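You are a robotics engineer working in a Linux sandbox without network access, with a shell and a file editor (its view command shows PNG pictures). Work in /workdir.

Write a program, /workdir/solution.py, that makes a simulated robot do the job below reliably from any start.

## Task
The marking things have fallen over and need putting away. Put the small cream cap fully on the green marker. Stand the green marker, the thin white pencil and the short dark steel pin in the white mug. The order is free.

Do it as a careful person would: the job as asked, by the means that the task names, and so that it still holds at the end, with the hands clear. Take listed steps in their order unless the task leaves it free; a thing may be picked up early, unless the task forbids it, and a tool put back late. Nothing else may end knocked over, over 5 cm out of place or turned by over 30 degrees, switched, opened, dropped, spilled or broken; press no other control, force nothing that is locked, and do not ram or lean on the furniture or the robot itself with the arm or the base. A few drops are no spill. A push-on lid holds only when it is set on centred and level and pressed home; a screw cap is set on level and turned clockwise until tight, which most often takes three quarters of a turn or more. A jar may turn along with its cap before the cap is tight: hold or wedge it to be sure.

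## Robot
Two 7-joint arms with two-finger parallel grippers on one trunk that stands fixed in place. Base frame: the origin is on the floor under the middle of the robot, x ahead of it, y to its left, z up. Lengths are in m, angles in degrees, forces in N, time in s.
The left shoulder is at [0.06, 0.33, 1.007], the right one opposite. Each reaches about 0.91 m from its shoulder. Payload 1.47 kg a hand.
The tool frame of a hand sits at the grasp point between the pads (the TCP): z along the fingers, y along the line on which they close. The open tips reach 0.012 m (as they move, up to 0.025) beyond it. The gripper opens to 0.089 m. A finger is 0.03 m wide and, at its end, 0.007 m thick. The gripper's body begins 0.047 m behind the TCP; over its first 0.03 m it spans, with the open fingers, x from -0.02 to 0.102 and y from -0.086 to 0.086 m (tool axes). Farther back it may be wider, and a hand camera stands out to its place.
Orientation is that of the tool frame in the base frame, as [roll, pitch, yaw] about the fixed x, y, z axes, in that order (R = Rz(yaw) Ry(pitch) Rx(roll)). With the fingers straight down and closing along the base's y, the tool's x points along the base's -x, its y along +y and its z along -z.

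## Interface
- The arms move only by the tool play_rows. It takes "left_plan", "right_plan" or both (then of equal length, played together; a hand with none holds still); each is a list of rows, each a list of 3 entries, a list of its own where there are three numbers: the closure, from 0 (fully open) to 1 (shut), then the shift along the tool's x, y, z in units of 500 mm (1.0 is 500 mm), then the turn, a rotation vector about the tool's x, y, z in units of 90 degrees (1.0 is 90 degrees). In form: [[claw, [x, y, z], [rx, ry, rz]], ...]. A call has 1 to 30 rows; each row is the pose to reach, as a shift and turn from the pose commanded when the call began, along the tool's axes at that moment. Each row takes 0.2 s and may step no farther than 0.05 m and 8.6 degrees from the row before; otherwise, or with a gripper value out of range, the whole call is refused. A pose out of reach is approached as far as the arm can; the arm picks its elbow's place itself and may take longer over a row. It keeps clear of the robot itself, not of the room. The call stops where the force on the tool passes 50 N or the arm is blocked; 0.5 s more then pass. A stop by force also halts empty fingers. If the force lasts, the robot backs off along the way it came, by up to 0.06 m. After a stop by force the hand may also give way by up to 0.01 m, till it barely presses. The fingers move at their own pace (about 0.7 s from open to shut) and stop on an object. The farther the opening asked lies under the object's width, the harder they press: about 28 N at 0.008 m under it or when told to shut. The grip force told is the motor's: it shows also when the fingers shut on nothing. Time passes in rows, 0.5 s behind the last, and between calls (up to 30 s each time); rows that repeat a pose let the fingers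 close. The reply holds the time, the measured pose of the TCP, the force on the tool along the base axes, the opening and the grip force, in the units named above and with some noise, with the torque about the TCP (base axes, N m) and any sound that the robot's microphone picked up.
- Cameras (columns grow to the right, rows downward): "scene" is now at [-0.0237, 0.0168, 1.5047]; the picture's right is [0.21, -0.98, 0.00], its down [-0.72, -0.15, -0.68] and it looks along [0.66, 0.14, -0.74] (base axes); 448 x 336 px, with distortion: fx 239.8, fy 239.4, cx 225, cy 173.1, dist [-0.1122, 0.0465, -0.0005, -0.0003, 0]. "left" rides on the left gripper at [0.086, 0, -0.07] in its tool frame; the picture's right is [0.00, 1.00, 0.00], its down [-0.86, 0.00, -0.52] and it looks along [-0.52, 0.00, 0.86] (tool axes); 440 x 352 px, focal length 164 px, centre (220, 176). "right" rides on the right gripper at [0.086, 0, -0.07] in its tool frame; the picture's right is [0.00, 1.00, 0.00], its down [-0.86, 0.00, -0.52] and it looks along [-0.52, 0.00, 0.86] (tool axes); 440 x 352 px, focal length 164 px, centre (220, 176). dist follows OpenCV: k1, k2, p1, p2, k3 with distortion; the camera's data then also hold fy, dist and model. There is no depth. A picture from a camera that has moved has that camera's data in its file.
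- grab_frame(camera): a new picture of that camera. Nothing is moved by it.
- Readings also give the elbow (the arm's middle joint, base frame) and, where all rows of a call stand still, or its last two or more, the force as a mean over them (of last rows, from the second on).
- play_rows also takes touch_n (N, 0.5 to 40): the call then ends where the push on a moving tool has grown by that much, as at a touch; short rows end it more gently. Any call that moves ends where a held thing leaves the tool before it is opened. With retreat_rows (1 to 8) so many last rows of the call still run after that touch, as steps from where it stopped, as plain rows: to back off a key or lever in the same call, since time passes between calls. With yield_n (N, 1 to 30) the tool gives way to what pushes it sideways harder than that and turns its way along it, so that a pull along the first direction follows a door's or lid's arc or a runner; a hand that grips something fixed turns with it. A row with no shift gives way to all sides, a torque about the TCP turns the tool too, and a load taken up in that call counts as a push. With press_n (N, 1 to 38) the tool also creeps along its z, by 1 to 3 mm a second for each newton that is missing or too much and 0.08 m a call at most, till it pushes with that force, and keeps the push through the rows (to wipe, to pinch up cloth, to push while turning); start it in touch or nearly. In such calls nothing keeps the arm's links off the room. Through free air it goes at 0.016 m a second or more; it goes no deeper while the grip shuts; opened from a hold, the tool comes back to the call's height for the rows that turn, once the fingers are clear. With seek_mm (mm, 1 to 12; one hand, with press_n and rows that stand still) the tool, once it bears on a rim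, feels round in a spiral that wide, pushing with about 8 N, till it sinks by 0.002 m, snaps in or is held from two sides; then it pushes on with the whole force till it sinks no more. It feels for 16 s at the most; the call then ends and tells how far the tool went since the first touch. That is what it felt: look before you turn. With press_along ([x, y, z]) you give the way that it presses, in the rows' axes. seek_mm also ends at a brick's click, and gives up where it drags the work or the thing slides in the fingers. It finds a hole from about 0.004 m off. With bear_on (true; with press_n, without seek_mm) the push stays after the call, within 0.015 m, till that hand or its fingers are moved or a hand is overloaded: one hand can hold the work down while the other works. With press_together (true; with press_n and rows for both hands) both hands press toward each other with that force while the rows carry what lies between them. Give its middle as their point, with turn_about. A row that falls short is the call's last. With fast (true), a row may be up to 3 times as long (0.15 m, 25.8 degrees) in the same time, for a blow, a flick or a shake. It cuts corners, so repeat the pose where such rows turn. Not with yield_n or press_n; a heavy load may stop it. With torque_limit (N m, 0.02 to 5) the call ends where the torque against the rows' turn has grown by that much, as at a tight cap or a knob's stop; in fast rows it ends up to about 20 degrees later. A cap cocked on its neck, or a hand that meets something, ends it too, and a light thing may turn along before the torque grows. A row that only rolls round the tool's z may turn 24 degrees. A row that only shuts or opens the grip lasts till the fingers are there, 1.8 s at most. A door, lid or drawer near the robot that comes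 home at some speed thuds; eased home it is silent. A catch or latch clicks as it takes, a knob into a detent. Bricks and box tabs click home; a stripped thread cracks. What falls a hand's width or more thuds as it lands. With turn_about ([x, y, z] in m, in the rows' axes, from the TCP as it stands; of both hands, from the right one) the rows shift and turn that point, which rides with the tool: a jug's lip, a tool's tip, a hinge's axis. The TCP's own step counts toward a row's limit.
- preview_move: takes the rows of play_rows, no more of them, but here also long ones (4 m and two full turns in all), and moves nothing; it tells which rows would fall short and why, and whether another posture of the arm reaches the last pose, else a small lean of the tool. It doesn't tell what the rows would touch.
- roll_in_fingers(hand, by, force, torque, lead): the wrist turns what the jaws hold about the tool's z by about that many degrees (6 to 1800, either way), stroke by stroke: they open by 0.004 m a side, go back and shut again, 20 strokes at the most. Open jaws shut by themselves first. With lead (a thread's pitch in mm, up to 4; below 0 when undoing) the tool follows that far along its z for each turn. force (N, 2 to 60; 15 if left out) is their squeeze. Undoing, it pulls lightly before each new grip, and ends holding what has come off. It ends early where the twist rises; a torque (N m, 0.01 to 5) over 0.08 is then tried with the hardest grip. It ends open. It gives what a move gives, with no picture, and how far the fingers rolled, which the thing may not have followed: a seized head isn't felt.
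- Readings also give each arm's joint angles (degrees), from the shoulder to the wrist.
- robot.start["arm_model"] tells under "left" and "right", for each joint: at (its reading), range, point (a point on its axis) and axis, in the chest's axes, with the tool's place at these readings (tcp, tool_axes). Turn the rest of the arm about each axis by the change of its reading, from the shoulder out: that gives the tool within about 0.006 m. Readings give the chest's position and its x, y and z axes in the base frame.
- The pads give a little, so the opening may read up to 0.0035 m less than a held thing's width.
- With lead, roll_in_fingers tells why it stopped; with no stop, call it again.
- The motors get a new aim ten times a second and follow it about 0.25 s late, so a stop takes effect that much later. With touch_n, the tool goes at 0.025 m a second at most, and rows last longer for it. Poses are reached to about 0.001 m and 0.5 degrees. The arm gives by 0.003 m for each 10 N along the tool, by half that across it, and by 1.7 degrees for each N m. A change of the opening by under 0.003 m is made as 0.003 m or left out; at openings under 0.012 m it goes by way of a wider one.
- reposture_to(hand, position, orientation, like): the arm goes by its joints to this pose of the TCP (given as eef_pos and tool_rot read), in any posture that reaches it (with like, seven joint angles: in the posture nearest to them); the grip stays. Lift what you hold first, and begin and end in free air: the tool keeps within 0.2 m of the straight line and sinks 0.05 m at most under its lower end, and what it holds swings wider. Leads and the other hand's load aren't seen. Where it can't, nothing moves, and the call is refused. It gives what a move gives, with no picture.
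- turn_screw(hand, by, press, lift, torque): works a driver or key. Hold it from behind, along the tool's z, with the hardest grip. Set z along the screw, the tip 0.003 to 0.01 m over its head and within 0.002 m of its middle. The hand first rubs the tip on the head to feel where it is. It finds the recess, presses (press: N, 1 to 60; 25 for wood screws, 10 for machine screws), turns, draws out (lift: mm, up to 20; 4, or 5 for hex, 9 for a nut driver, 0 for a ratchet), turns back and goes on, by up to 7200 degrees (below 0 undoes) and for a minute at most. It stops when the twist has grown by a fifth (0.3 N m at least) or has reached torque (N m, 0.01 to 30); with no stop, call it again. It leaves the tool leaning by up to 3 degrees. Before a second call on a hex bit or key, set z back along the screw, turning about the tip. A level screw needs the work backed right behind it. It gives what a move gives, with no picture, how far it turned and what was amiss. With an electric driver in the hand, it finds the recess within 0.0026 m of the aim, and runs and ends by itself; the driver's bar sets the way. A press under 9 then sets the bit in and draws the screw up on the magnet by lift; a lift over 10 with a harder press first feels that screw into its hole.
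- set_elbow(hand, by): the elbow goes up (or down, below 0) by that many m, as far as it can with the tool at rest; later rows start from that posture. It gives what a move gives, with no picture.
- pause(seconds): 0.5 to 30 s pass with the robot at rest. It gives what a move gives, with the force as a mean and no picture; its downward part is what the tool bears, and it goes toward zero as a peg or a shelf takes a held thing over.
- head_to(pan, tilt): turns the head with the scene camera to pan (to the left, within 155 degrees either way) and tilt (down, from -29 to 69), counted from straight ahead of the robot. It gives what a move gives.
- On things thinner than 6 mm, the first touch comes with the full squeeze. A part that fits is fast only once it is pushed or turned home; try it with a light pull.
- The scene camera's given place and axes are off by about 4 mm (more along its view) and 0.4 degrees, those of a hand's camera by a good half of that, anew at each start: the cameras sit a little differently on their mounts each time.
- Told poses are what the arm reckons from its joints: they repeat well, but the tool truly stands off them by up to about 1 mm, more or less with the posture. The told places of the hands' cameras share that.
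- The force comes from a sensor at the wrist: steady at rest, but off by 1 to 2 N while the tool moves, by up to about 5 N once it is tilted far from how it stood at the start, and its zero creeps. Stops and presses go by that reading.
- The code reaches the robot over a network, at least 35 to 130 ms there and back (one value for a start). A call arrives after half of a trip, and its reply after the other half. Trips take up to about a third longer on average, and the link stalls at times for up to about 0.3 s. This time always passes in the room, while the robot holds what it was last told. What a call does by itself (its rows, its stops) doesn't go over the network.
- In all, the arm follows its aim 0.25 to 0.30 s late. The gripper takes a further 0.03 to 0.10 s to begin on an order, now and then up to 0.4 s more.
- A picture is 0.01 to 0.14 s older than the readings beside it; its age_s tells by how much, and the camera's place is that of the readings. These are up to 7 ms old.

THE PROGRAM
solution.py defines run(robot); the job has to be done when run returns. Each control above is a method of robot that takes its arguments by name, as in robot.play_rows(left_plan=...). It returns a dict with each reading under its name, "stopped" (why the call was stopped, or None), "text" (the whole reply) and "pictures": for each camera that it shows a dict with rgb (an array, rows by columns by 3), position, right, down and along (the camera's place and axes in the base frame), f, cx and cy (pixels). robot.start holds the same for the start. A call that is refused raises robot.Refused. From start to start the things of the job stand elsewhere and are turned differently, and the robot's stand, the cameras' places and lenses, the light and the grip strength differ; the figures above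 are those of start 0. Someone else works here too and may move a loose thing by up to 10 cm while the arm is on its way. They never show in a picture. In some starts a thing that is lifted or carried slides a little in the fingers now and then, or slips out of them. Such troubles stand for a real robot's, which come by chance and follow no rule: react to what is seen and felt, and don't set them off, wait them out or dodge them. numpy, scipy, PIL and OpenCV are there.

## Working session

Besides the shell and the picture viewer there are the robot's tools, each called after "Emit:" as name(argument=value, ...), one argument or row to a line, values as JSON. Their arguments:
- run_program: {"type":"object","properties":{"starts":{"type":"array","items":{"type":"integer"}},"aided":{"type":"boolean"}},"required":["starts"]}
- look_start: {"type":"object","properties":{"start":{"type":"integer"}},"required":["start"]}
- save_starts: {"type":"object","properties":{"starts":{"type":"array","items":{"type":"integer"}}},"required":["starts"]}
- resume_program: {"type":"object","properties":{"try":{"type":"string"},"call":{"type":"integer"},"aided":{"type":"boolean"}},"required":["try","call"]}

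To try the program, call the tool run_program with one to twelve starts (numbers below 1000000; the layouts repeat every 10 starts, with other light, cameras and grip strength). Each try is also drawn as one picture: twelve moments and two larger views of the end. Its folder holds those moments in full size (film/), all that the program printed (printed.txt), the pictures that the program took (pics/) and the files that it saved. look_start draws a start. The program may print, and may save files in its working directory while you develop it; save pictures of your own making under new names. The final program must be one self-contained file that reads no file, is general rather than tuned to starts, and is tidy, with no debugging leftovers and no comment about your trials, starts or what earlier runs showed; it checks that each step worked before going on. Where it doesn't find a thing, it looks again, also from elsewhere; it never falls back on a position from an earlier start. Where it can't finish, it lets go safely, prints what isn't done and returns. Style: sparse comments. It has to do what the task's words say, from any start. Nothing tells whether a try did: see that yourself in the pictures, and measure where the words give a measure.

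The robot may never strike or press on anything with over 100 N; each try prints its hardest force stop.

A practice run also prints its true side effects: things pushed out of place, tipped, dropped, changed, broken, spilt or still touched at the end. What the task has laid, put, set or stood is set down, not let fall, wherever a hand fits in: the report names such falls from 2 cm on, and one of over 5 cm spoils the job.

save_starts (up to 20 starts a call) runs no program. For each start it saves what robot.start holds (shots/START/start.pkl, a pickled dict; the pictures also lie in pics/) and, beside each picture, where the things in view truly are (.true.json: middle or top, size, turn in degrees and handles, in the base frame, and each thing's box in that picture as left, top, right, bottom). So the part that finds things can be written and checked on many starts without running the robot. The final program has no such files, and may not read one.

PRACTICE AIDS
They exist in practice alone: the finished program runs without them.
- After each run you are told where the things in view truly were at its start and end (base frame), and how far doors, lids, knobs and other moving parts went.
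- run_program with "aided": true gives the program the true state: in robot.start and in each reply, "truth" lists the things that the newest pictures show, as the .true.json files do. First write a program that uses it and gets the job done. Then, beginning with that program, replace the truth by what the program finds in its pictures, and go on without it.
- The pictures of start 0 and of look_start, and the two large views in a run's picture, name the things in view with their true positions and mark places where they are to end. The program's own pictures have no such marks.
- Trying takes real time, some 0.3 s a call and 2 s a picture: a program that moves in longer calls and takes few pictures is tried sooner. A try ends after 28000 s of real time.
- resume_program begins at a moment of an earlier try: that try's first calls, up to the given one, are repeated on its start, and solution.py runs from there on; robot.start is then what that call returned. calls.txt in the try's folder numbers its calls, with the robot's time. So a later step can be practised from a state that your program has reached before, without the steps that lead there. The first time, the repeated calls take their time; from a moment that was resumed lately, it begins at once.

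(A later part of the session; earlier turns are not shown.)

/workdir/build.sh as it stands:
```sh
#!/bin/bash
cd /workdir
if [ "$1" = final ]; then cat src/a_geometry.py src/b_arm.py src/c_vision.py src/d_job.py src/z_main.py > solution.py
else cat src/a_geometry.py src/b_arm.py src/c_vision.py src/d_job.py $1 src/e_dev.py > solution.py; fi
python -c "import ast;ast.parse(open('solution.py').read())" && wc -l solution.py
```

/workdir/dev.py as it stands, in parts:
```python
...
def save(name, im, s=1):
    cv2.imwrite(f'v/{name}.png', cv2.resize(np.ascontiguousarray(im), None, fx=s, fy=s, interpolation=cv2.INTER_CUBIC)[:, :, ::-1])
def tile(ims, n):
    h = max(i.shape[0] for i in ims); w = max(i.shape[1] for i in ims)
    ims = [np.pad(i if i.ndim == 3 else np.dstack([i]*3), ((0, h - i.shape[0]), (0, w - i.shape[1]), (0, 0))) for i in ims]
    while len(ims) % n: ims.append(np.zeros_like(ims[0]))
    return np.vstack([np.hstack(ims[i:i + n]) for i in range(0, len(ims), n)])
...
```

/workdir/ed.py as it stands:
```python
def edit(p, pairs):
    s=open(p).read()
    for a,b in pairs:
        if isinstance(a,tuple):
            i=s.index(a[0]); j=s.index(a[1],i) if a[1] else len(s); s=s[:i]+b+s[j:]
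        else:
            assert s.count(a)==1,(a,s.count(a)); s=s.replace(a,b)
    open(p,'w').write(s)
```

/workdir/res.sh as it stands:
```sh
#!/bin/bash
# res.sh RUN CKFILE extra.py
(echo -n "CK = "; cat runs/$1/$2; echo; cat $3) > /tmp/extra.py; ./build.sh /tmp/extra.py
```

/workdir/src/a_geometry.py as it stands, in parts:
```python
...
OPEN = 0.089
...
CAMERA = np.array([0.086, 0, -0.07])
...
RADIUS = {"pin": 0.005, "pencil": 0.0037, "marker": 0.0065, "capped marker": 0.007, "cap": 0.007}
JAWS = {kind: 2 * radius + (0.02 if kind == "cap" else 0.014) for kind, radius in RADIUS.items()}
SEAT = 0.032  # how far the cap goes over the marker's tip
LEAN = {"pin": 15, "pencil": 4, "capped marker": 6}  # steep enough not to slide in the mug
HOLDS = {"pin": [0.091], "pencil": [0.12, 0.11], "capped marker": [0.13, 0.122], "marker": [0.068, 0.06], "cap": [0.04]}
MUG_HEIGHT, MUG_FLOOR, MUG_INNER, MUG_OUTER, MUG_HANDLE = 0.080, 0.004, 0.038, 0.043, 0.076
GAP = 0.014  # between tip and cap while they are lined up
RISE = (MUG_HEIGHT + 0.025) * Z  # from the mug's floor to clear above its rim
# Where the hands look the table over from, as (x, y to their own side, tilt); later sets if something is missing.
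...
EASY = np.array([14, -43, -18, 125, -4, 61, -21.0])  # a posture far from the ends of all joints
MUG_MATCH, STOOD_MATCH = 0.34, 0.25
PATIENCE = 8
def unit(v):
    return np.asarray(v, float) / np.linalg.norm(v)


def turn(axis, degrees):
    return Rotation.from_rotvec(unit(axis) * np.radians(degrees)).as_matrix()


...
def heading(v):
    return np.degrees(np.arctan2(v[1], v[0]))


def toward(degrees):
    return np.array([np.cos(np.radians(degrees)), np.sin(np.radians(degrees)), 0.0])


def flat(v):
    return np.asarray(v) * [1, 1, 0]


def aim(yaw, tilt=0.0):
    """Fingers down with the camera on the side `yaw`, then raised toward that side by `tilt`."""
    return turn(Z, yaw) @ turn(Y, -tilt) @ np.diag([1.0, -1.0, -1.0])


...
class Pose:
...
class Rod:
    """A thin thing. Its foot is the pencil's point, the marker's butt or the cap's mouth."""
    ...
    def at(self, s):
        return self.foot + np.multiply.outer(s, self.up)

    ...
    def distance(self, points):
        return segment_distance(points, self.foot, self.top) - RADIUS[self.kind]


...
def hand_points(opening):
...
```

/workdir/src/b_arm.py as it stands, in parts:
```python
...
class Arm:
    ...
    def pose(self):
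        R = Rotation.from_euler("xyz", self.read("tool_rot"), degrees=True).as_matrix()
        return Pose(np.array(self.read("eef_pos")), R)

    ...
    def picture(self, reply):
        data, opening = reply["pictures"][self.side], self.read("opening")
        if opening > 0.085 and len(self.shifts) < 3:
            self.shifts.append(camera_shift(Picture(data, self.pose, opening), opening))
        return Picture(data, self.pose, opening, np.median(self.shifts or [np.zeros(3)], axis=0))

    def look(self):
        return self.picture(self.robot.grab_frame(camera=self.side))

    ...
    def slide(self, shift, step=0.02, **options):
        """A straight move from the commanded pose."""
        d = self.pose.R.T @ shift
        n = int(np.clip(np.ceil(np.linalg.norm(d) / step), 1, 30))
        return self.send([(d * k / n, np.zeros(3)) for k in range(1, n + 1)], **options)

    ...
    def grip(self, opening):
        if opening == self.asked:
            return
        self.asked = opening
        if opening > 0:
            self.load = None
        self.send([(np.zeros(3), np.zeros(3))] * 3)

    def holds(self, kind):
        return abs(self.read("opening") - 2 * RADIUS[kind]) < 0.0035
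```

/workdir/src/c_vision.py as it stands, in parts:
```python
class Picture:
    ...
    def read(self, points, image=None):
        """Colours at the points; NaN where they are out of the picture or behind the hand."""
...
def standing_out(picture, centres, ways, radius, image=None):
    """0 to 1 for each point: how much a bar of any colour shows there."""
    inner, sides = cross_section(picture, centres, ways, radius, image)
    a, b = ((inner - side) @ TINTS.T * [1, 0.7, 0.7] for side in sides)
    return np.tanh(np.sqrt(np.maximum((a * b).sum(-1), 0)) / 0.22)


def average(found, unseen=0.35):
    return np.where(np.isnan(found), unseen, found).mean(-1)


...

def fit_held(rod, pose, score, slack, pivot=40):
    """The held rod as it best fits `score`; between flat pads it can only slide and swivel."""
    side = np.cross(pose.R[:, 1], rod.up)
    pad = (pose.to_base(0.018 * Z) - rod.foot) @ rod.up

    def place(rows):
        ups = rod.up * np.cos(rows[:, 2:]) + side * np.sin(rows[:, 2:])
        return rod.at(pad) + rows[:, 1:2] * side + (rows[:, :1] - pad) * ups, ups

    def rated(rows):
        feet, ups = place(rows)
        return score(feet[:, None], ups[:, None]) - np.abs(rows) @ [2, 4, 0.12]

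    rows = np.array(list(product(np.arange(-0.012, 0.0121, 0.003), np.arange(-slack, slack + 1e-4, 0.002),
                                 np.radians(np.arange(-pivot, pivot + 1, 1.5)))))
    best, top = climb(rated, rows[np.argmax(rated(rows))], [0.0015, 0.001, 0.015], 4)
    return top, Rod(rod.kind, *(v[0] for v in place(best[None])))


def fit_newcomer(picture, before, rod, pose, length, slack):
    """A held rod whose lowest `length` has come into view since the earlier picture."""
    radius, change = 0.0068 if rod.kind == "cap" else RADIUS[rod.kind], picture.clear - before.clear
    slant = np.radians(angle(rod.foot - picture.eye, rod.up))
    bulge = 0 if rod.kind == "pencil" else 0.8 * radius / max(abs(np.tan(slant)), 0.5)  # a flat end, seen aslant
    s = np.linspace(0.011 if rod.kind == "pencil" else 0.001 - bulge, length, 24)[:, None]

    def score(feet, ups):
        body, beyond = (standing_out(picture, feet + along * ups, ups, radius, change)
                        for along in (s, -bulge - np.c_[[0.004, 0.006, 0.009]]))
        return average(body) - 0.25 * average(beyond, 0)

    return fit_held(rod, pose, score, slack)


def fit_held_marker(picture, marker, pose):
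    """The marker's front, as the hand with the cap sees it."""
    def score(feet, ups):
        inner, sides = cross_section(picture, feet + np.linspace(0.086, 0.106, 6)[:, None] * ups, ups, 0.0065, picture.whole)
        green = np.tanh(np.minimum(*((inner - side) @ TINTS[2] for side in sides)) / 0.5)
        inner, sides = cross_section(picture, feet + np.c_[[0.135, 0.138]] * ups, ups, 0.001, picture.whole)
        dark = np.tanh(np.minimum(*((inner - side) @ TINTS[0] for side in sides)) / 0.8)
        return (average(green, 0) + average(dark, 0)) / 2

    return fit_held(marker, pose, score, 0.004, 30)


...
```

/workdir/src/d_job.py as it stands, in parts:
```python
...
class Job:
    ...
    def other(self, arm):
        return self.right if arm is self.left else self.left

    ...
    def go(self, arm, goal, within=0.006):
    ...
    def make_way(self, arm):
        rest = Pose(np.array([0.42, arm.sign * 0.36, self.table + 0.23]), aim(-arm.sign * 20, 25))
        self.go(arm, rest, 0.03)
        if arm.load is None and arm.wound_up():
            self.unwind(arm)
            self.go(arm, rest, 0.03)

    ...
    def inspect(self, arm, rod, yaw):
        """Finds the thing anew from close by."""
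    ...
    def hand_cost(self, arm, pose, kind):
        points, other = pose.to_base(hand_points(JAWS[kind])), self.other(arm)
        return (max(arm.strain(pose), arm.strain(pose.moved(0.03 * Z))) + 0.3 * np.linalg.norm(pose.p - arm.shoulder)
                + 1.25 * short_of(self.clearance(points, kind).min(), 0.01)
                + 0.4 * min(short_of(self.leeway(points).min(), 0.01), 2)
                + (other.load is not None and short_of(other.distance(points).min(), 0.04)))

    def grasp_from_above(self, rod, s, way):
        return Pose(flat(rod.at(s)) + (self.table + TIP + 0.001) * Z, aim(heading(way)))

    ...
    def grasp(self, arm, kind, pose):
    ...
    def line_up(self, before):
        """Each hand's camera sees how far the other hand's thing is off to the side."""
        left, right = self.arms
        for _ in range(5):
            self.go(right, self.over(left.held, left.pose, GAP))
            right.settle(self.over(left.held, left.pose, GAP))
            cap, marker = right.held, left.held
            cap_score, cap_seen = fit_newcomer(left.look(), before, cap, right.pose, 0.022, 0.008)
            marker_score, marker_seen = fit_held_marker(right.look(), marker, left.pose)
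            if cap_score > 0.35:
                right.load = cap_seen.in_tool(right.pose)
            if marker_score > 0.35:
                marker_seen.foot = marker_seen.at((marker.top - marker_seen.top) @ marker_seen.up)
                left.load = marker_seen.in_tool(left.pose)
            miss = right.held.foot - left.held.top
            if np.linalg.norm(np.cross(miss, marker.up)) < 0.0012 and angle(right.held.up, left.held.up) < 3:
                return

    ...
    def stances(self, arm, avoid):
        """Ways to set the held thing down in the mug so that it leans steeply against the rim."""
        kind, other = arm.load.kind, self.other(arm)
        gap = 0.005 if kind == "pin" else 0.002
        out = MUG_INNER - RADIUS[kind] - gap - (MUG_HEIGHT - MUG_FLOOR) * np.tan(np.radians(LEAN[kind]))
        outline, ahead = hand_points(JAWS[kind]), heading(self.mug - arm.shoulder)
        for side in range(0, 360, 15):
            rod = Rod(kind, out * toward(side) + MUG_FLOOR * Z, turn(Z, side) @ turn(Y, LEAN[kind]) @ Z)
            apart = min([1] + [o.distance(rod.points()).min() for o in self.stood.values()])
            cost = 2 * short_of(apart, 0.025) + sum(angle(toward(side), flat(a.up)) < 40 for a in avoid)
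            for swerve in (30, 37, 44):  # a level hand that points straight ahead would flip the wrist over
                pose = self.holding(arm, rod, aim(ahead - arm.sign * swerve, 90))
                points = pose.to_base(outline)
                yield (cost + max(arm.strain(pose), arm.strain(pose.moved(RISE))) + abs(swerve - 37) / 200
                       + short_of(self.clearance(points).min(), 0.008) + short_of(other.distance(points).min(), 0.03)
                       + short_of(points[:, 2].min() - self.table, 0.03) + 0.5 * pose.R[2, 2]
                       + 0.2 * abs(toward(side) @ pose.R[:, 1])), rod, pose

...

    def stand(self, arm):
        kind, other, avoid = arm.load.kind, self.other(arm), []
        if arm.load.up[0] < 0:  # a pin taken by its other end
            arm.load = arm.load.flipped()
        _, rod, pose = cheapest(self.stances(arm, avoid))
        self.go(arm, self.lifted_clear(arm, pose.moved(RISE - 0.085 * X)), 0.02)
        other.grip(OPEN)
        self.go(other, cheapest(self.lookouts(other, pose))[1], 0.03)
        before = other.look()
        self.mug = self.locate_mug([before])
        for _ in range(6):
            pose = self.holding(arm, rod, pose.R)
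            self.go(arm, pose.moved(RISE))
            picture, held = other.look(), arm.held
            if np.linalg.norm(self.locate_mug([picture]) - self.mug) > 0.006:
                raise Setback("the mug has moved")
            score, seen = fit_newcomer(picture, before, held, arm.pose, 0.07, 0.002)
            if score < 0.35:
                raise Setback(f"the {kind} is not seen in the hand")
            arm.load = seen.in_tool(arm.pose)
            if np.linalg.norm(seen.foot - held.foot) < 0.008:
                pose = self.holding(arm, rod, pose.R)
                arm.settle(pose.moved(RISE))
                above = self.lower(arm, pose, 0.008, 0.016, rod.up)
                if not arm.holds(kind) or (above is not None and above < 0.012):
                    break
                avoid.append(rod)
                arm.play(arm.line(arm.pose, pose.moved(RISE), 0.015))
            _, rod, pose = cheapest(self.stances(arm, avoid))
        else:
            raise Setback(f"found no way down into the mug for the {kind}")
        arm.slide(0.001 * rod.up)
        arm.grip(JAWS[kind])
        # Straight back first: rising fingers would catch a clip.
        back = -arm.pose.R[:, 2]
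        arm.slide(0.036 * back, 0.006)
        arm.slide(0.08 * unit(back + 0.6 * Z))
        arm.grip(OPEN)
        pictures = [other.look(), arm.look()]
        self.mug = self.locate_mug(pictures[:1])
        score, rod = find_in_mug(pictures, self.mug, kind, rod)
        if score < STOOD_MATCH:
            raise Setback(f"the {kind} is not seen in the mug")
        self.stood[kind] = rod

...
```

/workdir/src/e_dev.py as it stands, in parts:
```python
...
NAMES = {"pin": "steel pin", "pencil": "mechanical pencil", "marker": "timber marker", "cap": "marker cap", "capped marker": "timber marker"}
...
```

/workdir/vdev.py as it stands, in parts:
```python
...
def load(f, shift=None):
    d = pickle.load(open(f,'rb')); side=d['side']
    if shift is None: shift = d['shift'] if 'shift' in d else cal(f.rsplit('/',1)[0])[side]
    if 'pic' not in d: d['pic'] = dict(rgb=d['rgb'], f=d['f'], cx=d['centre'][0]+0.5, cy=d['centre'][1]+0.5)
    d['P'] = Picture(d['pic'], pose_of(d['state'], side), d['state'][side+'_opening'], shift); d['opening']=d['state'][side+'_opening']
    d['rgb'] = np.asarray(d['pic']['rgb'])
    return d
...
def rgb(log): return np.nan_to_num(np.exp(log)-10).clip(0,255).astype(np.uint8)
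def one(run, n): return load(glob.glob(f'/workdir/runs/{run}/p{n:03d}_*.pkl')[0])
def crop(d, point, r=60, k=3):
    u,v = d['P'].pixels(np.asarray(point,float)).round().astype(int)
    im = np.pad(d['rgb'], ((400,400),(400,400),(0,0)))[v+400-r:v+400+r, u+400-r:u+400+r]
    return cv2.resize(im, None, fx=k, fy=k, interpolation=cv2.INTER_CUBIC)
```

```bash
cd /workdir && cat > /tmp/e3.py <<'EOF'
from ed import edit
edit('src/a_geometry.py', [
('"pencil": 4, "capped marker": 6}  # steep enough not to slide in the mug\n', '"pencil": 4, "capped marker": 7}  # steep enough not to slide in the mug\nRELEASE = {"pin": JAWS["pin"], "pencil": 0.045, "capped marker": 0.045}\n'),
('RISE = (MUG_HEIGHT + 0.025)', 'RISE = (MUG_HEIGHT + 0.03)'),
('MUG_MATCH, STOOD_MATCH = 0.34, 0.25', 'MUG_MATCH, STOOD_MATCH = 0.34, 0.22'),
])
edit('src/c_vision.py', [
('def fit_held(rod, pose, score, slack, pivot=40):', 'def fit_held(rod, pose, score, slide, slack, pivot=40):'),
('np.arange(-0.012, 0.0121, 0.003)', 'np.arange(-slide, slide + 1e-4, 0.003)'),
('[0.0015, 0.001, 0.015], 4)', '[slide / 8, 0.001, 0.015], 4)'),
('return fit_held(marker, pose, score, 0.004, 30)', 'return fit_held(marker, pose, score, 0.012, 0.004, 30)'),
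(('def fit_newcomer', 'def fit_held_marker'), '''def fit_newcomer(picture, before, rod, pose, length, slide, slack):
    """A held rod whose lowest `length` has come into view since the earlier picture."""
    radius, change = 0.0068 if rod.kind == "cap" else RADIUS[rod.kind], picture.clear - before.clear
    s = np.linspace(0.011 if rod.kind == "pencil" else 0.001, length, 24)[:, None]

    def score(feet, ups):
        body, beyond = (standing_out(picture, feet + along * ups, ups, radius, change)
                        for along in (s, -np.c_[[0.004, 0.006, 0.009]]))
        return average(body) - 0.25 * average(beyond, 0)

    return fit_held(rod, pose, score, slide, slack)


'''),
])
edit('src/d_job.py', [
('cap, right.pose, 0.022, 0.008)', 'cap, right.pose, 0.022, 0.012, 0.008)'),
('outline, ahead = hand_points(JAWS[kind])', 'outline, ahead = hand_points(RELEASE[kind])'),
('held, arm.pose, 0.07, 0.002)', 'held, arm.pose, 0.07, 0, 0.002)'),
('''                if not arm.holds(kind) or (above is not None and above < 0.012):
''', '''                # A touch that comes early at several places is the floor: the thing has slid in the fingers.
                if not arm.holds(kind) or (above is not None and above < 0.008 + 0.005 * len(avoid)):
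'''),
(('        arm.slide(0.001 * rod.up)\n', '        pictures = [other.look(), arm.look()]'), '''        self.let_go(arm, rod)
'''),
('    def stand(self, arm):\n', '''    def let_go(self, arm, rod):
        """Leans the thing on the rim and draws the open fingers straight back, as rising ones would catch a clip."""
        arm.slide(0.001 * rod.up + 0.004 * (rod.kind != "pin") * unit(flat(rod.up)), 0.002)
        arm.grip(RELEASE[rod.kind])
        back = unit(np.maximum(-arm.pose.R[:, 2], [-1, -1, 0]))
        arm.slide(0.03 * back, 0.006)
        arm.slide(0.065 * back)
        arm.grip(OPEN)
        arm.slide(0.04 * Z)

    def stand(self, arm):
'''),
])
EOF
python /tmp/e3.py && ./build.sh && sed -i 's/hand_points(JAWS\[kind\])/hand_points(RELEASE[kind])/' t8.py && python t8.py | sed -n '9,32p' | cut -c1-200; cat > /tmp/x5.py <<'EOF'
def FAULT(job, spy):
    arm = job.left if job.left.load else job.right
    let_go = job.let_go
    def lg(a, rod):
        t = spy.T[NAMES[rod.kind]]; print('rel side', round(heading(a.pose.R.T[[2,1]] @ flat(rod.up) )), t['centre'], t['tilt'], a.read('joint angles'), spy.T['water mug']['centre'])
        take = a.take
        def tk(rep):
            r = take(rep); t = spy.T[NAMES[rod.kind]]; print('   ', t['centre'], t['tilt'], spy.T['water mug']['centre']); return r
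        a.take = tk; let_go(a, rod); a.take = take
    job.let_go = lg
    try: job.stand(arm)
    except Setback as e: print(e)
    return True
EOF
./res.sh 024_start38 ck174_stand.txt /tmp/x5.py
```

```text
1443 solution.py
(0.66, 0.0) pin l c= 0.78 side   -60 sw  -30 cl   1 look -0.26 | pen l c= 1.56 side  -120 sw  -37 cl  11 look -0.13 | cap l c= 1.55 side     0 sw  -30 cl  22 look -0.30
(0.66, 0.0) pin l c= 0.78 side   -60 sw  -30 cl   1 look -0.26 | pen l c= 1.56 side  -120 sw  -37 cl  11 look -0.13 | cap r c= 0.96 side   120 sw   44 cl   7 look -0.11
(0.66, 0.0) pin l c= 0.78 side   -60 sw  -30 cl   1 look -0.26 | pen r c= 0.62 side    75 sw   30 cl   9 look -0.19 | cap l c= 1.73 side  -135 sw  -30 cl  10 look -0.18
(0.66, 0.0) pin l c= 0.78 side   -60 sw  -30 cl   1 look -0.26 | pen r c= 0.62 side    75 sw   30 cl   9 look -0.19 | cap r c= 1.09 side   135 sw   44 cl  12 look -0.11
(0.66, 0.0) pin r c= 0.78 side    60 sw   30 cl   1 look -0.26 | pen l c= 0.62 side   -75 sw  -30 cl   9 look -0.19 | cap l c= 1.09 side  -135 sw  -44 cl  12 look -0.11
(0.66, 0.0) pin r c= 0.78 side    60 sw   30 cl   1 look -0.26 | pen l c= 0.62 side   -75 sw  -30 cl   9 look -0.19 | cap r c= 1.73 side   135 sw   30 cl  10 look -0.18
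(0.66, 0.0) pin r c= 0.78 side    60 sw   30 cl   1 look -0.26 | pen r c= 1.56 side   120 sw   37 cl  11 look -0.13 | cap l c= 0.96 side  -120 sw  -44 cl   7 look -0.11
(0.66, 0.0) pin r c= 0.78 side    60 sw   30 cl   1 look -0.26 | pen r c= 1.56 side   120 sw   37 cl  11 look -0.13 | cap r c= 1.55 side     0 sw   30 cl  22 look -0.30
(0.735, -0.04) pin l c= 0.78 side   -60 sw  -30 cl   1 look -0.26 | pen l c= 1.56 side  -120 sw  -37 cl  11 look -0.13 | cap l c= 1.54 side     0 sw  -30 cl  22 look -0.30
(0.735, -0.04) pin l c= 0.78 side   -60 sw  -30 cl   1 look -0.26 | pen l c= 1.56 side  -120 sw  -37 cl  11 look -0.13 | cap r c= 0.94 side   105 sw   30 cl   6 look -0.16
(0.735, -0.04) pin l c= 0.78 side   -60 sw  -30 cl   1 look -0.26 | pen r c= 0.66 side    75 sw   30 cl   9 look -0.23 | cap l c= 1.73 side  -135 sw  -30 cl  10 look -0.18
(0.735, -0.04) pin l c= 0.78 side   -60 sw  -30 cl   1 look -0.26 | pen r c= 0.66 side    75 sw   30 cl   9 look -0.23 | cap r c= 1.23 side   135 sw   44 cl  15 look -0.14
(0.735, -0.04) pin r c= 0.71 side    60 sw   37 cl   1 look -0.25 | pen l c= 0.62 side   -75 sw  -30 cl   9 look -0.19 | cap l c= 1.09 side  -135 sw  -44 cl  12 look -0.11
(0.735, -0.04) pin r c= 0.71 side    60 sw   37 cl   1 look -0.25 | pen l c= 0.62 side   -75 sw  -30 cl   9 look -0.19 | cap r c= 1.55 side     0 sw   30 cl   8 look -0.30
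(0.735, -0.04) pin r c= 0.71 side    60 sw   37 cl   1 look -0.25 | pen r c= 1.54 side     0 sw   30 cl  11 look -0.31 | cap l c= 0.56 side   -90 sw  -30 cl  10 look -0.18
(0.735, -0.04) pin r c= 0.71 side    60 sw   37 cl   1 look -0.25 | pen r c= 1.54 side     0 sw   30 cl  11 look -0.31 | cap r c= 1.56 side   120 sw   37 cl  22 look -0.17
(0.75, 0.08) pin l c= 0.81 side   -60 sw  -37 cl   1 look -0.27 | pen l c= 1.49 side     0 sw  -30 cl  10 look -0.31 | cap l c= 1.62 side  -105 sw  -30 cl  20 look -0.17
(0.75, 0.08) pin l c= 0.81 side   -60 sw  -37 cl   1 look -0.27 | pen l c= 1.49 side     0 sw  -30 cl  10 look -0.31 | cap r c= 0.55 side    90 sw   30 cl   8 look -0.17
(0.75, 0.08) pin l c= 0.81 side   -60 sw  -37 cl   1 look -0.27 | pen r c= 0.61 side    75 sw   30 cl   8 look -0.17 | cap l c= 1.51 side    15 sw  -30 cl  10 look -0.30
(0.75, 0.08) pin l c= 0.81 side   -60 sw  -37 cl   1 look -0.27 | pen r c= 0.61 side    75 sw   30 cl   8 look -0.17 | cap r c= 1.05 side   135 sw   44 cl  11 look -0.09
(0.75, 0.08) pin r c= 0.76 side    60 sw   30 cl   1 look -0.25 | pen l c= 0.59 side   -60 sw  -30 cl   8 look -0.25 | cap l c= 0.96 side  -120 sw  -37 cl  12 look -0.20
(0.75, 0.08) pin r c= 0.76 side    60 sw   30 cl   1 look -0.25 | pen l c= 0.59 side   -60 sw  -30 cl   8 look -0.25 | cap r c= 1.57 side     0 sw   30 cl  11 look -0.30
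(0.75, 0.08) pin r c= 0.76 side    60 sw   30 cl   1 look -0.25 | pen r c= 1.54 side   120 sw   37 cl  10 look -0.12 | cap l c= 1.11 side  -105 sw  -30 cl   4 look -0.17
(0.75, 0.08) pin r c= 0.76 side    60 sw   30 cl   1 look -0.25 | pen r c= 1.54 side   120 sw   37 cl  10 look -0.12 | cap r c= 1.57 side     0 sw   30 cl  22 look -0.30
1457 solution.py
```

Emit:
resume_program(
  try="024_start38",
  call=174,
  aided=true,
)

```text
start 38: the program ran to its end; ended at 349 s after 21 calls; force stops 0; side effects: none; picture: runs/026_start38/film.png
truly, at the start (base frame, m): timber marker middle [0.521, 0.159, 0.876], turned -90.0 degrees; water mug middle [0.684, -0.114, 0.91], turned 117.0 degrees; mechanical pencil middle [0.493, 0.039, 0.874], turned -90.0 degrees; steel pin middle [0.497, -0.06, 0.875], turned -90.0 degrees; marker cap middle [0.53, -0.131, 0.897], turned -90.0 degrees
truly, at the end (base frame, m): timber marker middle [0.687, -0.167, 0.959], turned 113.0 degrees; water mug middle [0.686, -0.115, 0.91], turned 118.0 degrees; mechanical pencil middle [0.697, -0.114, 0.928], turned 70.0 degrees; steel pin middle [0.71, -0.11, 0.921], turned -55.0 degrees; marker cap middle [0.673, -0.21, 1.007], turned -5.0 degrees; pale end board middle [0.683, 0.385, 0.879], turned -128.0 degrees
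rel side 48 [0.719, -0.126, 0.945] 6 [-52.4, 76.8, 72.3, 109.5, -64.8, -18.1, -11.5] [0.684, -0.114, 0.91]
    [0.723, -0.125, 0.945] 6 [0.686, -0.114, 0.91]
    [0.723, -0.136, 0.947] 15 [0.686, -0.115, 0.91]
    [0.717, -0.147, 0.946] 11 [0.686, -0.115, 0.91]
    [0.692, -0.169, 0.964] 35 [0.686, -0.115, 0.91]
    [0.687, -0.167, 0.959] 44 [0.686, -0.115, 0.91]
    [0.687, -0.167, 0.959] 44 [0.686, -0.115, 0.91]
```

```bash
cd /workdir && cat > tv.py <<'EOF'
from vdev import *
import sys
rows=[]
for kind in ('capped marker','pencil'):
  for run in ('024_start38','024_start32','024_start33','024_start37'):
    fs=[f for f in sorted(glob.glob(f'runs/{run}/p*_confirm.pkl'))]
    for f in fs:
        d=load(f)
        if kind not in d['rods']: continue
        rod=Rod(kind,*d['rods'][kind]); P=d['P']
        if rod.distance(P.pose.p[None]-0.05*Z)[0]>0.012: continue
        s=np.arange(0.07,0.175,0.0001); t=np.arange(-0.012,0.012,0.0001)
        pts=rod.at(s)[None]+t[:,None,None]*np.cross(Z,rod.up)
        im=rgb(P.read(pts,P.whole)).copy()
        for k in range(0,len(s),100): im[:12,k]=(255,0,0)
        rows.append(im[::2]); break
save('clip',np.vstack(rows))
EOF
python tv.py; cat > tv2.py <<'EOF'
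from vdev import *
ims=[]
for run in ('024_start38','024_start32','024_start33','024_start37','024_start31','024_start35'):
    f=[f for f in sorted(glob.glob(f'runs/{run}/p*_line_up.pkl'))][0]; d=load(f)
    ims.append(crop(d,d['truth']['marker cap']['centre'],r=50,k=3))
    for f in sorted(glob.glob(f'runs/{run}/p*_inspect.pkl')):
        d=load(f)
        if 'cap' in d['rods'] and np.linalg.norm(flat(d['P'].pose.p-d['rods']['cap'][0]))<0.09 and d['side']=='right': ims.append(crop(d,d['truth']['marker cap']['centre'],r=30,k=5)); break
save('clip2',tile(ims,4))
EOF
python tv2.py
```

```text
(no output)
```

View /workdir/v/clip.png

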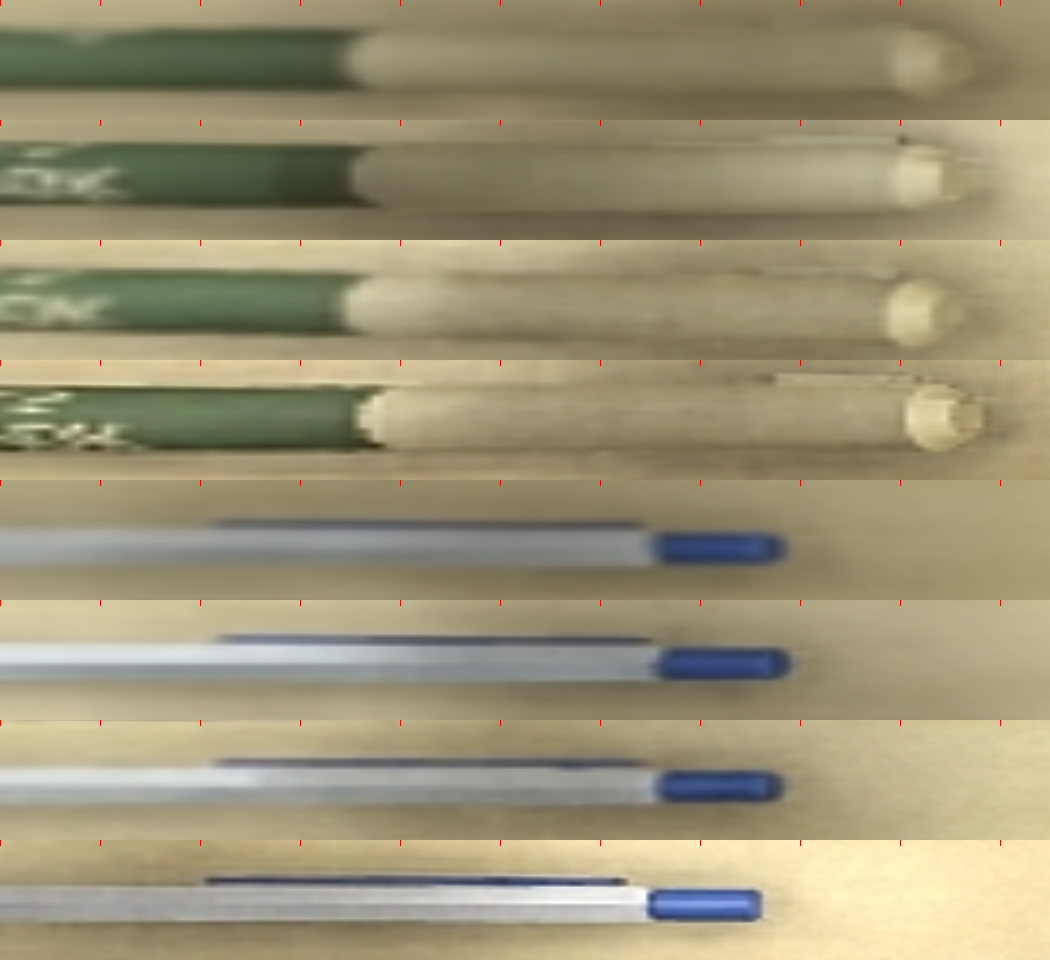

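View /workdir/v/clip2.png

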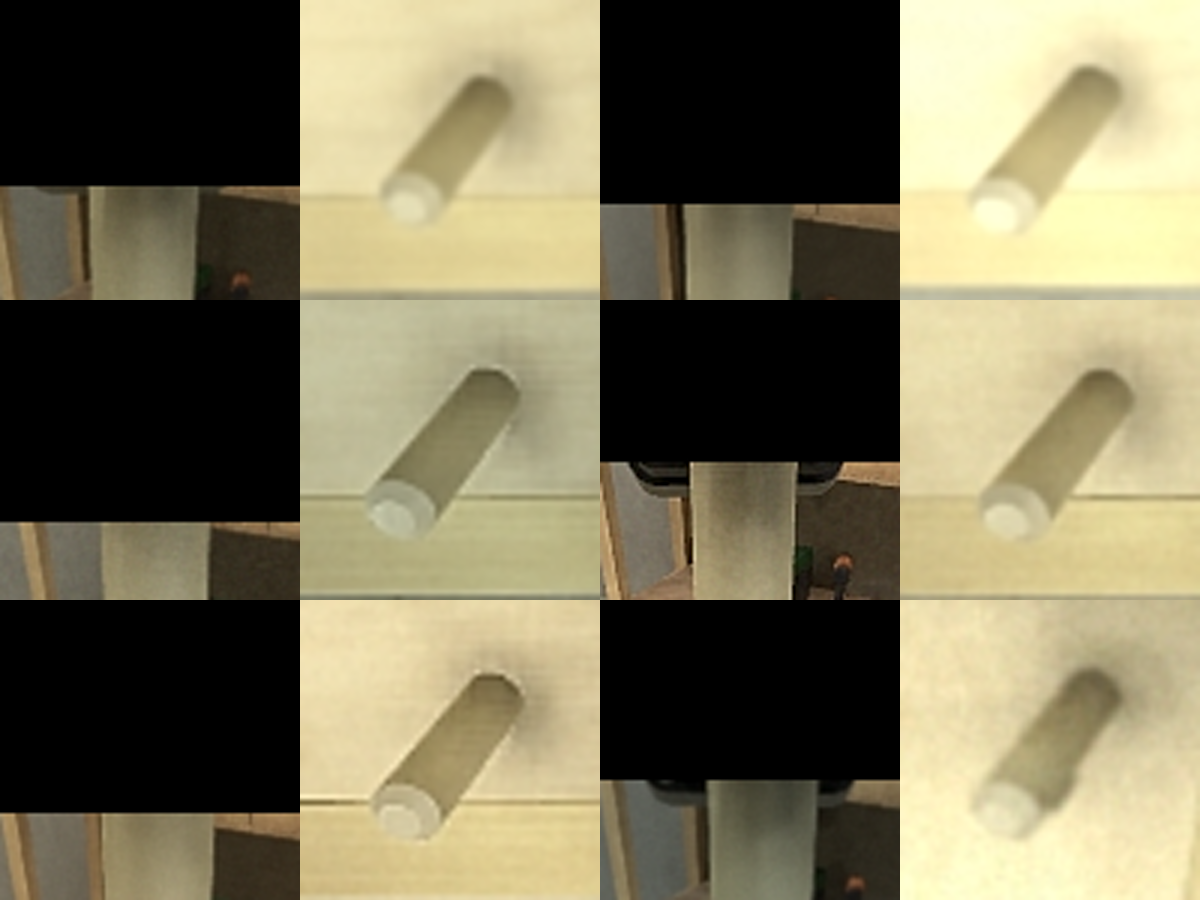

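```bash
cd /workdir && cat > /tmp/x6.py <<'EOF'
def FAULT(job, spy):
    arm = job.right; kind = 'capped marker'
    job.make_way(job.left); arm.grip(OPEN)
    rod = job.lying[kind]
    for side in (1, -1):
        n = side * np.cross(Z, rod.up)
        R = aim(heading(rod.up)) @ turn(X, -side * 35)
        if R[:, 2] @ n > 0: R = aim(heading(rod.up)) @ turn(X, side * 35)
        job.go(arm, Pose(rod.at(0.14) - 0.075 * R[:, 2] + 0.0 * R[:, 0] - 0.03 * rod.up, R)); arm.look()
    for s in (0.13, 0.13, 0.122, 0.115, 0.11, 0.105, 0.1, 0.13):
        job.inspect(arm, job.lying[kind], heading(job.lying[kind].up)); rod = job.lying[kind]
        job.grasp(arm, kind, job.grasp_from_above(rod, s, rod.up)); op = arm.read('opening')
        job.robot.pause(seconds=5)
        arm.slide(-0.033 * Z, 0.003, touch_n=2.5); arm.slide(0.001 * Z)
        a = np.array(spy.T['marker cap']['centre']); ya = spy.T['marker cap']['yaw']
        arm.grip(0.045); b = np.array(spy.T['marker cap']['centre'])
        arm.slide(0.01 * Z); c = np.array(spy.T['marker cap']['centre'])
        print(s, op, np.round((b - a) * 1000), np.round((c - b) * 1000), spy.T['marker cap']['size'], spy.T['timber marker']['tilt'])
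        arm.slide(0.03 * Z); arm.grip(OPEN); job.lying[kind] = rod
    return True
EOF
./res.sh 024_start38 ck160_pick.txt /tmp/x6.py
```

```text
1464 solution.py
```

Emit:
resume_program(
  try="024_start38",
  call=160,
  aided=true,
)

```text
start 38: the program ran to its end; ended at 313 s after 12 calls; force stops 0; side effects: none; picture: runs/027_start38/film.png
truly, at the start (base frame, m): timber marker middle [0.521, 0.159, 0.876], turned -90.0 degrees; water mug middle [0.684, -0.114, 0.91], turned 117.0 degrees; mechanical pencil middle [0.493, 0.039, 0.874], turned -90.0 degrees; steel pin middle [0.497, -0.06, 0.875], turned -90.0 degrees; marker cap middle [0.53, -0.131, 0.897], turned -90.0 degrees
truly, at the end (base frame, m): timber marker middle [0.499, 0.104, 0.877], turned 87.0 degrees; water mug middle [0.684, -0.114, 0.91], turned 117.0 degrees; mechanical pencil middle [0.667, -0.105, 0.947], turned -34.0 degrees; steel pin middle [0.708, -0.11, 0.921], turned -56.0 degrees; marker cap middle [0.565, 0.104, 0.878], turned -90.0 degrees; pale end board middle [0.683, 0.385, 0.879], turned -128.0 degrees
Traceback (most recent call last):
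  File "solution.py", line 1461, in run
    if not (FAULT and FAULT(job, spy)): job.run()
                      ~~~~~^^^^^^^^^^
  File "solution.py", line 1342, in FAULT
    job.go(arm, Pose(rod.at(0.14) - 0.075 * R[:, 2] + 0.0 * R[:, 0] - 0.03 * rod.up, R)); arm.look()
    ~~~~~~^^^^^^^^^^^^^^^^^^^^^^^^^^^^^^^^^^^^^^^^^^^^^^^^^^^^^^^^^^^^^^^^^^^^^^^^^^^^^^
  File "solution.py", line 781, in go
    raise Setback(f"the {arm.side} hand did not get there ({stopped or 'out of reach'})")
<run_path>.Setback: the right hand did not get there (out of reach)
```

```bash
cd /workdir && python - <<'EOF'
s=open('/tmp/x6.py').read()
a=s.index("    for side in (1, -1):"); b=s.index("    for s in (0.13")
s=s[:a]+'''    job.make_way(arm)
    for yaw in (-90, 90):
        a = job.left if yaw < 0 else job.right
        R = aim(yaw, 15); a.grip(OPEN)
        try: job.go(a, Pose(rod.at(0.135) + 0.13 * Z + 0.05 * toward(yaw) - R @ CAMERA, R)); a.look()
        except Setback as e: print(e)
        job.make_way(a)
'''+s[b:]
open('/tmp/x6.py','w').write(s)
EOF
./res.sh 024_start38 ck160_pick.txt /tmp/x6.py
```

```text
1466 solution.py
```

Emit:
resume_program(
  try="024_start38",
  call=160,
  aided=true,
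)

```text
start 38: the program ran to its end; ended at 545 s after 161 calls; force stops 0; side effects: none; picture: runs/028_start38/film.png
truly, at the start (base frame, m): timber marker middle [0.521, 0.159, 0.876], turned -90.0 degrees; water mug middle [0.684, -0.114, 0.91], turned 117.0 degrees; mechanical pencil middle [0.493, 0.039, 0.874], turned -90.0 degrees; steel pin middle [0.497, -0.06, 0.875], turned -90.0 degrees; marker cap middle [0.53, -0.131, 0.897], turned -90.0 degrees
truly, at the end (base frame, m): timber marker middle [0.499, 0.106, 0.877], turned 87.0 degrees; water mug middle [0.684, -0.114, 0.91], turned 117.0 degrees; marker cap middle [0.565, 0.105, 0.878], turned -90.0 degrees; pale end board middle [0.683, 0.385, 0.879], turned -128.0 degrees
0.13 0.0144 [ 0.  0. -1.] [0. 0. 0.] [0.016, 0.015, 0.055] 89
0.13 0.0144 [ 0.  0. -1.] [0. 0. 0.] [0.016, 0.015, 0.055] 89
0.122 0.0144 [ 0.  0. -1.] [0. 0. 0.] [0.016, 0.015, 0.055] 89
0.115 0.0144 [ 0.  0. -1.] [0. 0. 0.] [0.016, 0.015, 0.055] 89
0.11 0.0144 [ 0.  0. -1.] [0. 0. 0.] [0.016, 0.015, 0.055] 89
0.105 0.0144 [ 0.  0. -1.] [0. 0. 0.] [0.016, 0.015, 0.055] 89
0.1 0.0144 [ 0.  0. -1.] [0. 0. 0.] [0.016, 0.015, 0.055] 89
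0.13 0.0144 [ 1.  0. -1.] [0. 0. 0.] [0.016, 0.015, 0.055] 89
```

```bash
cd /workdir && cat > tv.py <<'EOF'
from vdev import *
rows=[]
for n in (1,2):
    d=one('028_start38',n); rod=Rod('capped marker',*d['rods']['capped marker']); P=d['P']
    s=np.arange(0.07,0.175,0.0001); t=np.arange(-0.014,0.014,0.0001)
    pts=rod.at(s)[None]+t[:,None,None]*unit(np.cross(rod.at(0.13)-P.eye,rod.up))
    im=rgb(P.read(pts,P.whole)).astype(float); im=np.clip((im-im.mean())*2+140,0,255).astype(np.uint8)
    for k in range(0,len(s),100): im[:12,k]=(255,0,0)
    rows.append(im)
for run,n in (('024_start38',44),):
    d=one(run,n); rows.append(crop(d,d['truth']['marker cap']['centre'],r=30,k=7))
save('clip',tile(rows,1))
EOF
python tv.py
```

```text
(no output)
```

View /workdir/v/clip.png

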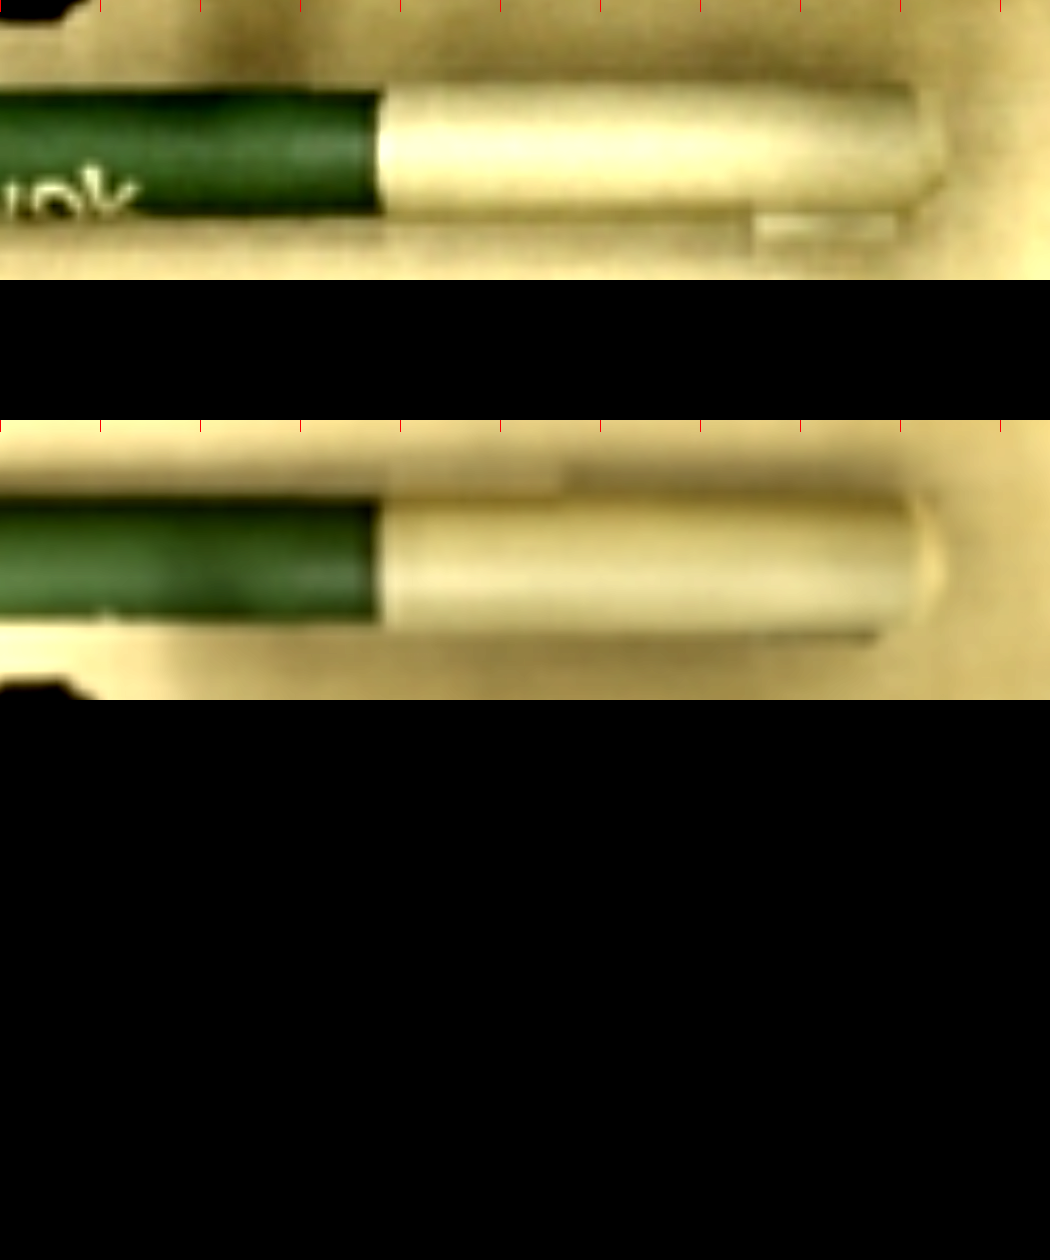

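```bash
cd /workdir && cat > /tmp/e4.py <<'EOF'
from ed import edit
edit('src/a_geometry.py', [
('HOLDS = {"pin": [0.091], "pencil": [0.12, 0.11], "capped marker": [0.13, 0.122],', '# Where things are gripped, from their foot. The rib near the cap\'s end must stay clear of the pads: it hangs on them.\nHOLDS = {"pin": [0.091], "pencil": [0.12, 0.11], "capped marker": [0.121, 0.114],'),
])
edit('src/d_job.py', [
('draws the open fingers straight back, as rising ones would catch a clip."""', 'draws the open fingers straight back, as rising ones might catch it."""'),
])
EOF
python /tmp/e4.py; sed -i "s/    arm = job.left if job.left.load else job.right/    arm = job.pick('capped marker')/" /tmp/x5.py; ./res.sh 024_start38 ck160_pick.txt /tmp/x5.py
```

```text
1458 solution.py
```

Emit:
resume_program(
  try="024_start38",
  call=160,
  aided=true,
)

```text
start 38: the program ran to its end; ended at 344 s after 33 calls; force stops 0; side effects: none; picture: runs/029_start38/film.png
truly, at the start (base frame, m): timber marker middle [0.521, 0.159, 0.876], turned -90.0 degrees; water mug middle [0.684, -0.114, 0.91], turned 117.0 degrees; mechanical pencil middle [0.493, 0.039, 0.874], turned -90.0 degrees; steel pin middle [0.497, -0.06, 0.875], turned -90.0 degrees; marker cap middle [0.53, -0.131, 0.897], turned -90.0 degrees
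truly, at the end (base frame, m): timber marker middle [0.722, -0.12, 0.945], turned 62.0 degrees; water mug middle [0.685, -0.114, 0.91], turned 117.0 degrees; mechanical pencil middle [0.668, -0.105, 0.947], turned -33.0 degrees; steel pin middle [0.708, -0.109, 0.921], turned -56.0 degrees; marker cap middle [0.731, -0.118, 1.01], turned -42.0 degrees; pale end board middle [0.683, 0.385, 0.879], turned -128.0 degrees
rel side 33 [0.719, -0.12, 0.945] 7 [-49.8, 72.0, 68.2, 108.8, -65.1, -21.0, -8.3] [0.684, -0.114, 0.91]
    [0.723, -0.119, 0.946] 7 [0.685, -0.114, 0.91]
    [0.722, -0.12, 0.945] 7 [0.685, -0.114, 0.91]
    [0.722, -0.12, 0.945] 7 [0.685, -0.114, 0.91]
    [0.722, -0.12, 0.945] 7 [0.685, -0.114, 0.91]
    [0.722, -0.12, 0.945] 7 [0.685, -0.114, 0.91]
    [0.722, -0.12, 0.945] 7 [0.685, -0.114, 0.91]
```

```bash
cd /workdir && ./build.sh && cat > rel.sh <<'EOF'
#!/bin/bash
for r in runs/$1_start*; do echo "== $r"; grep -E "fit_newcomer stand|done lower|find_in_mug|MOVED|SETBACK|REFUSED|thud|force|interim True|END" $r/log.txt | awk '/fit_newcomer/{k=$4; d=$0; sub(/.*dfoot/,"",d); sc=$(NF>0?5:5); if(k=="capped")sc=$6; f=1; next} /done lower/{if(f) printf "%s %s %s lower %s\n", k, sc, d, $4; f=0; next} {sub(/yaw.*tilt/,"tilt"); gsub(/mechanical |timber |steel |water /,""); print "     ", $0}' | grep -v -E "MOVED pin.*tilt (1[0-9]|16[0-9]) (1[0-9]|2[0-3]|16[0-9]|15[789]) " | cut -c1-175 | head -${2:-24}; done
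EOF
chmod +x rel.sh
```

```text
1444 solution.py
```

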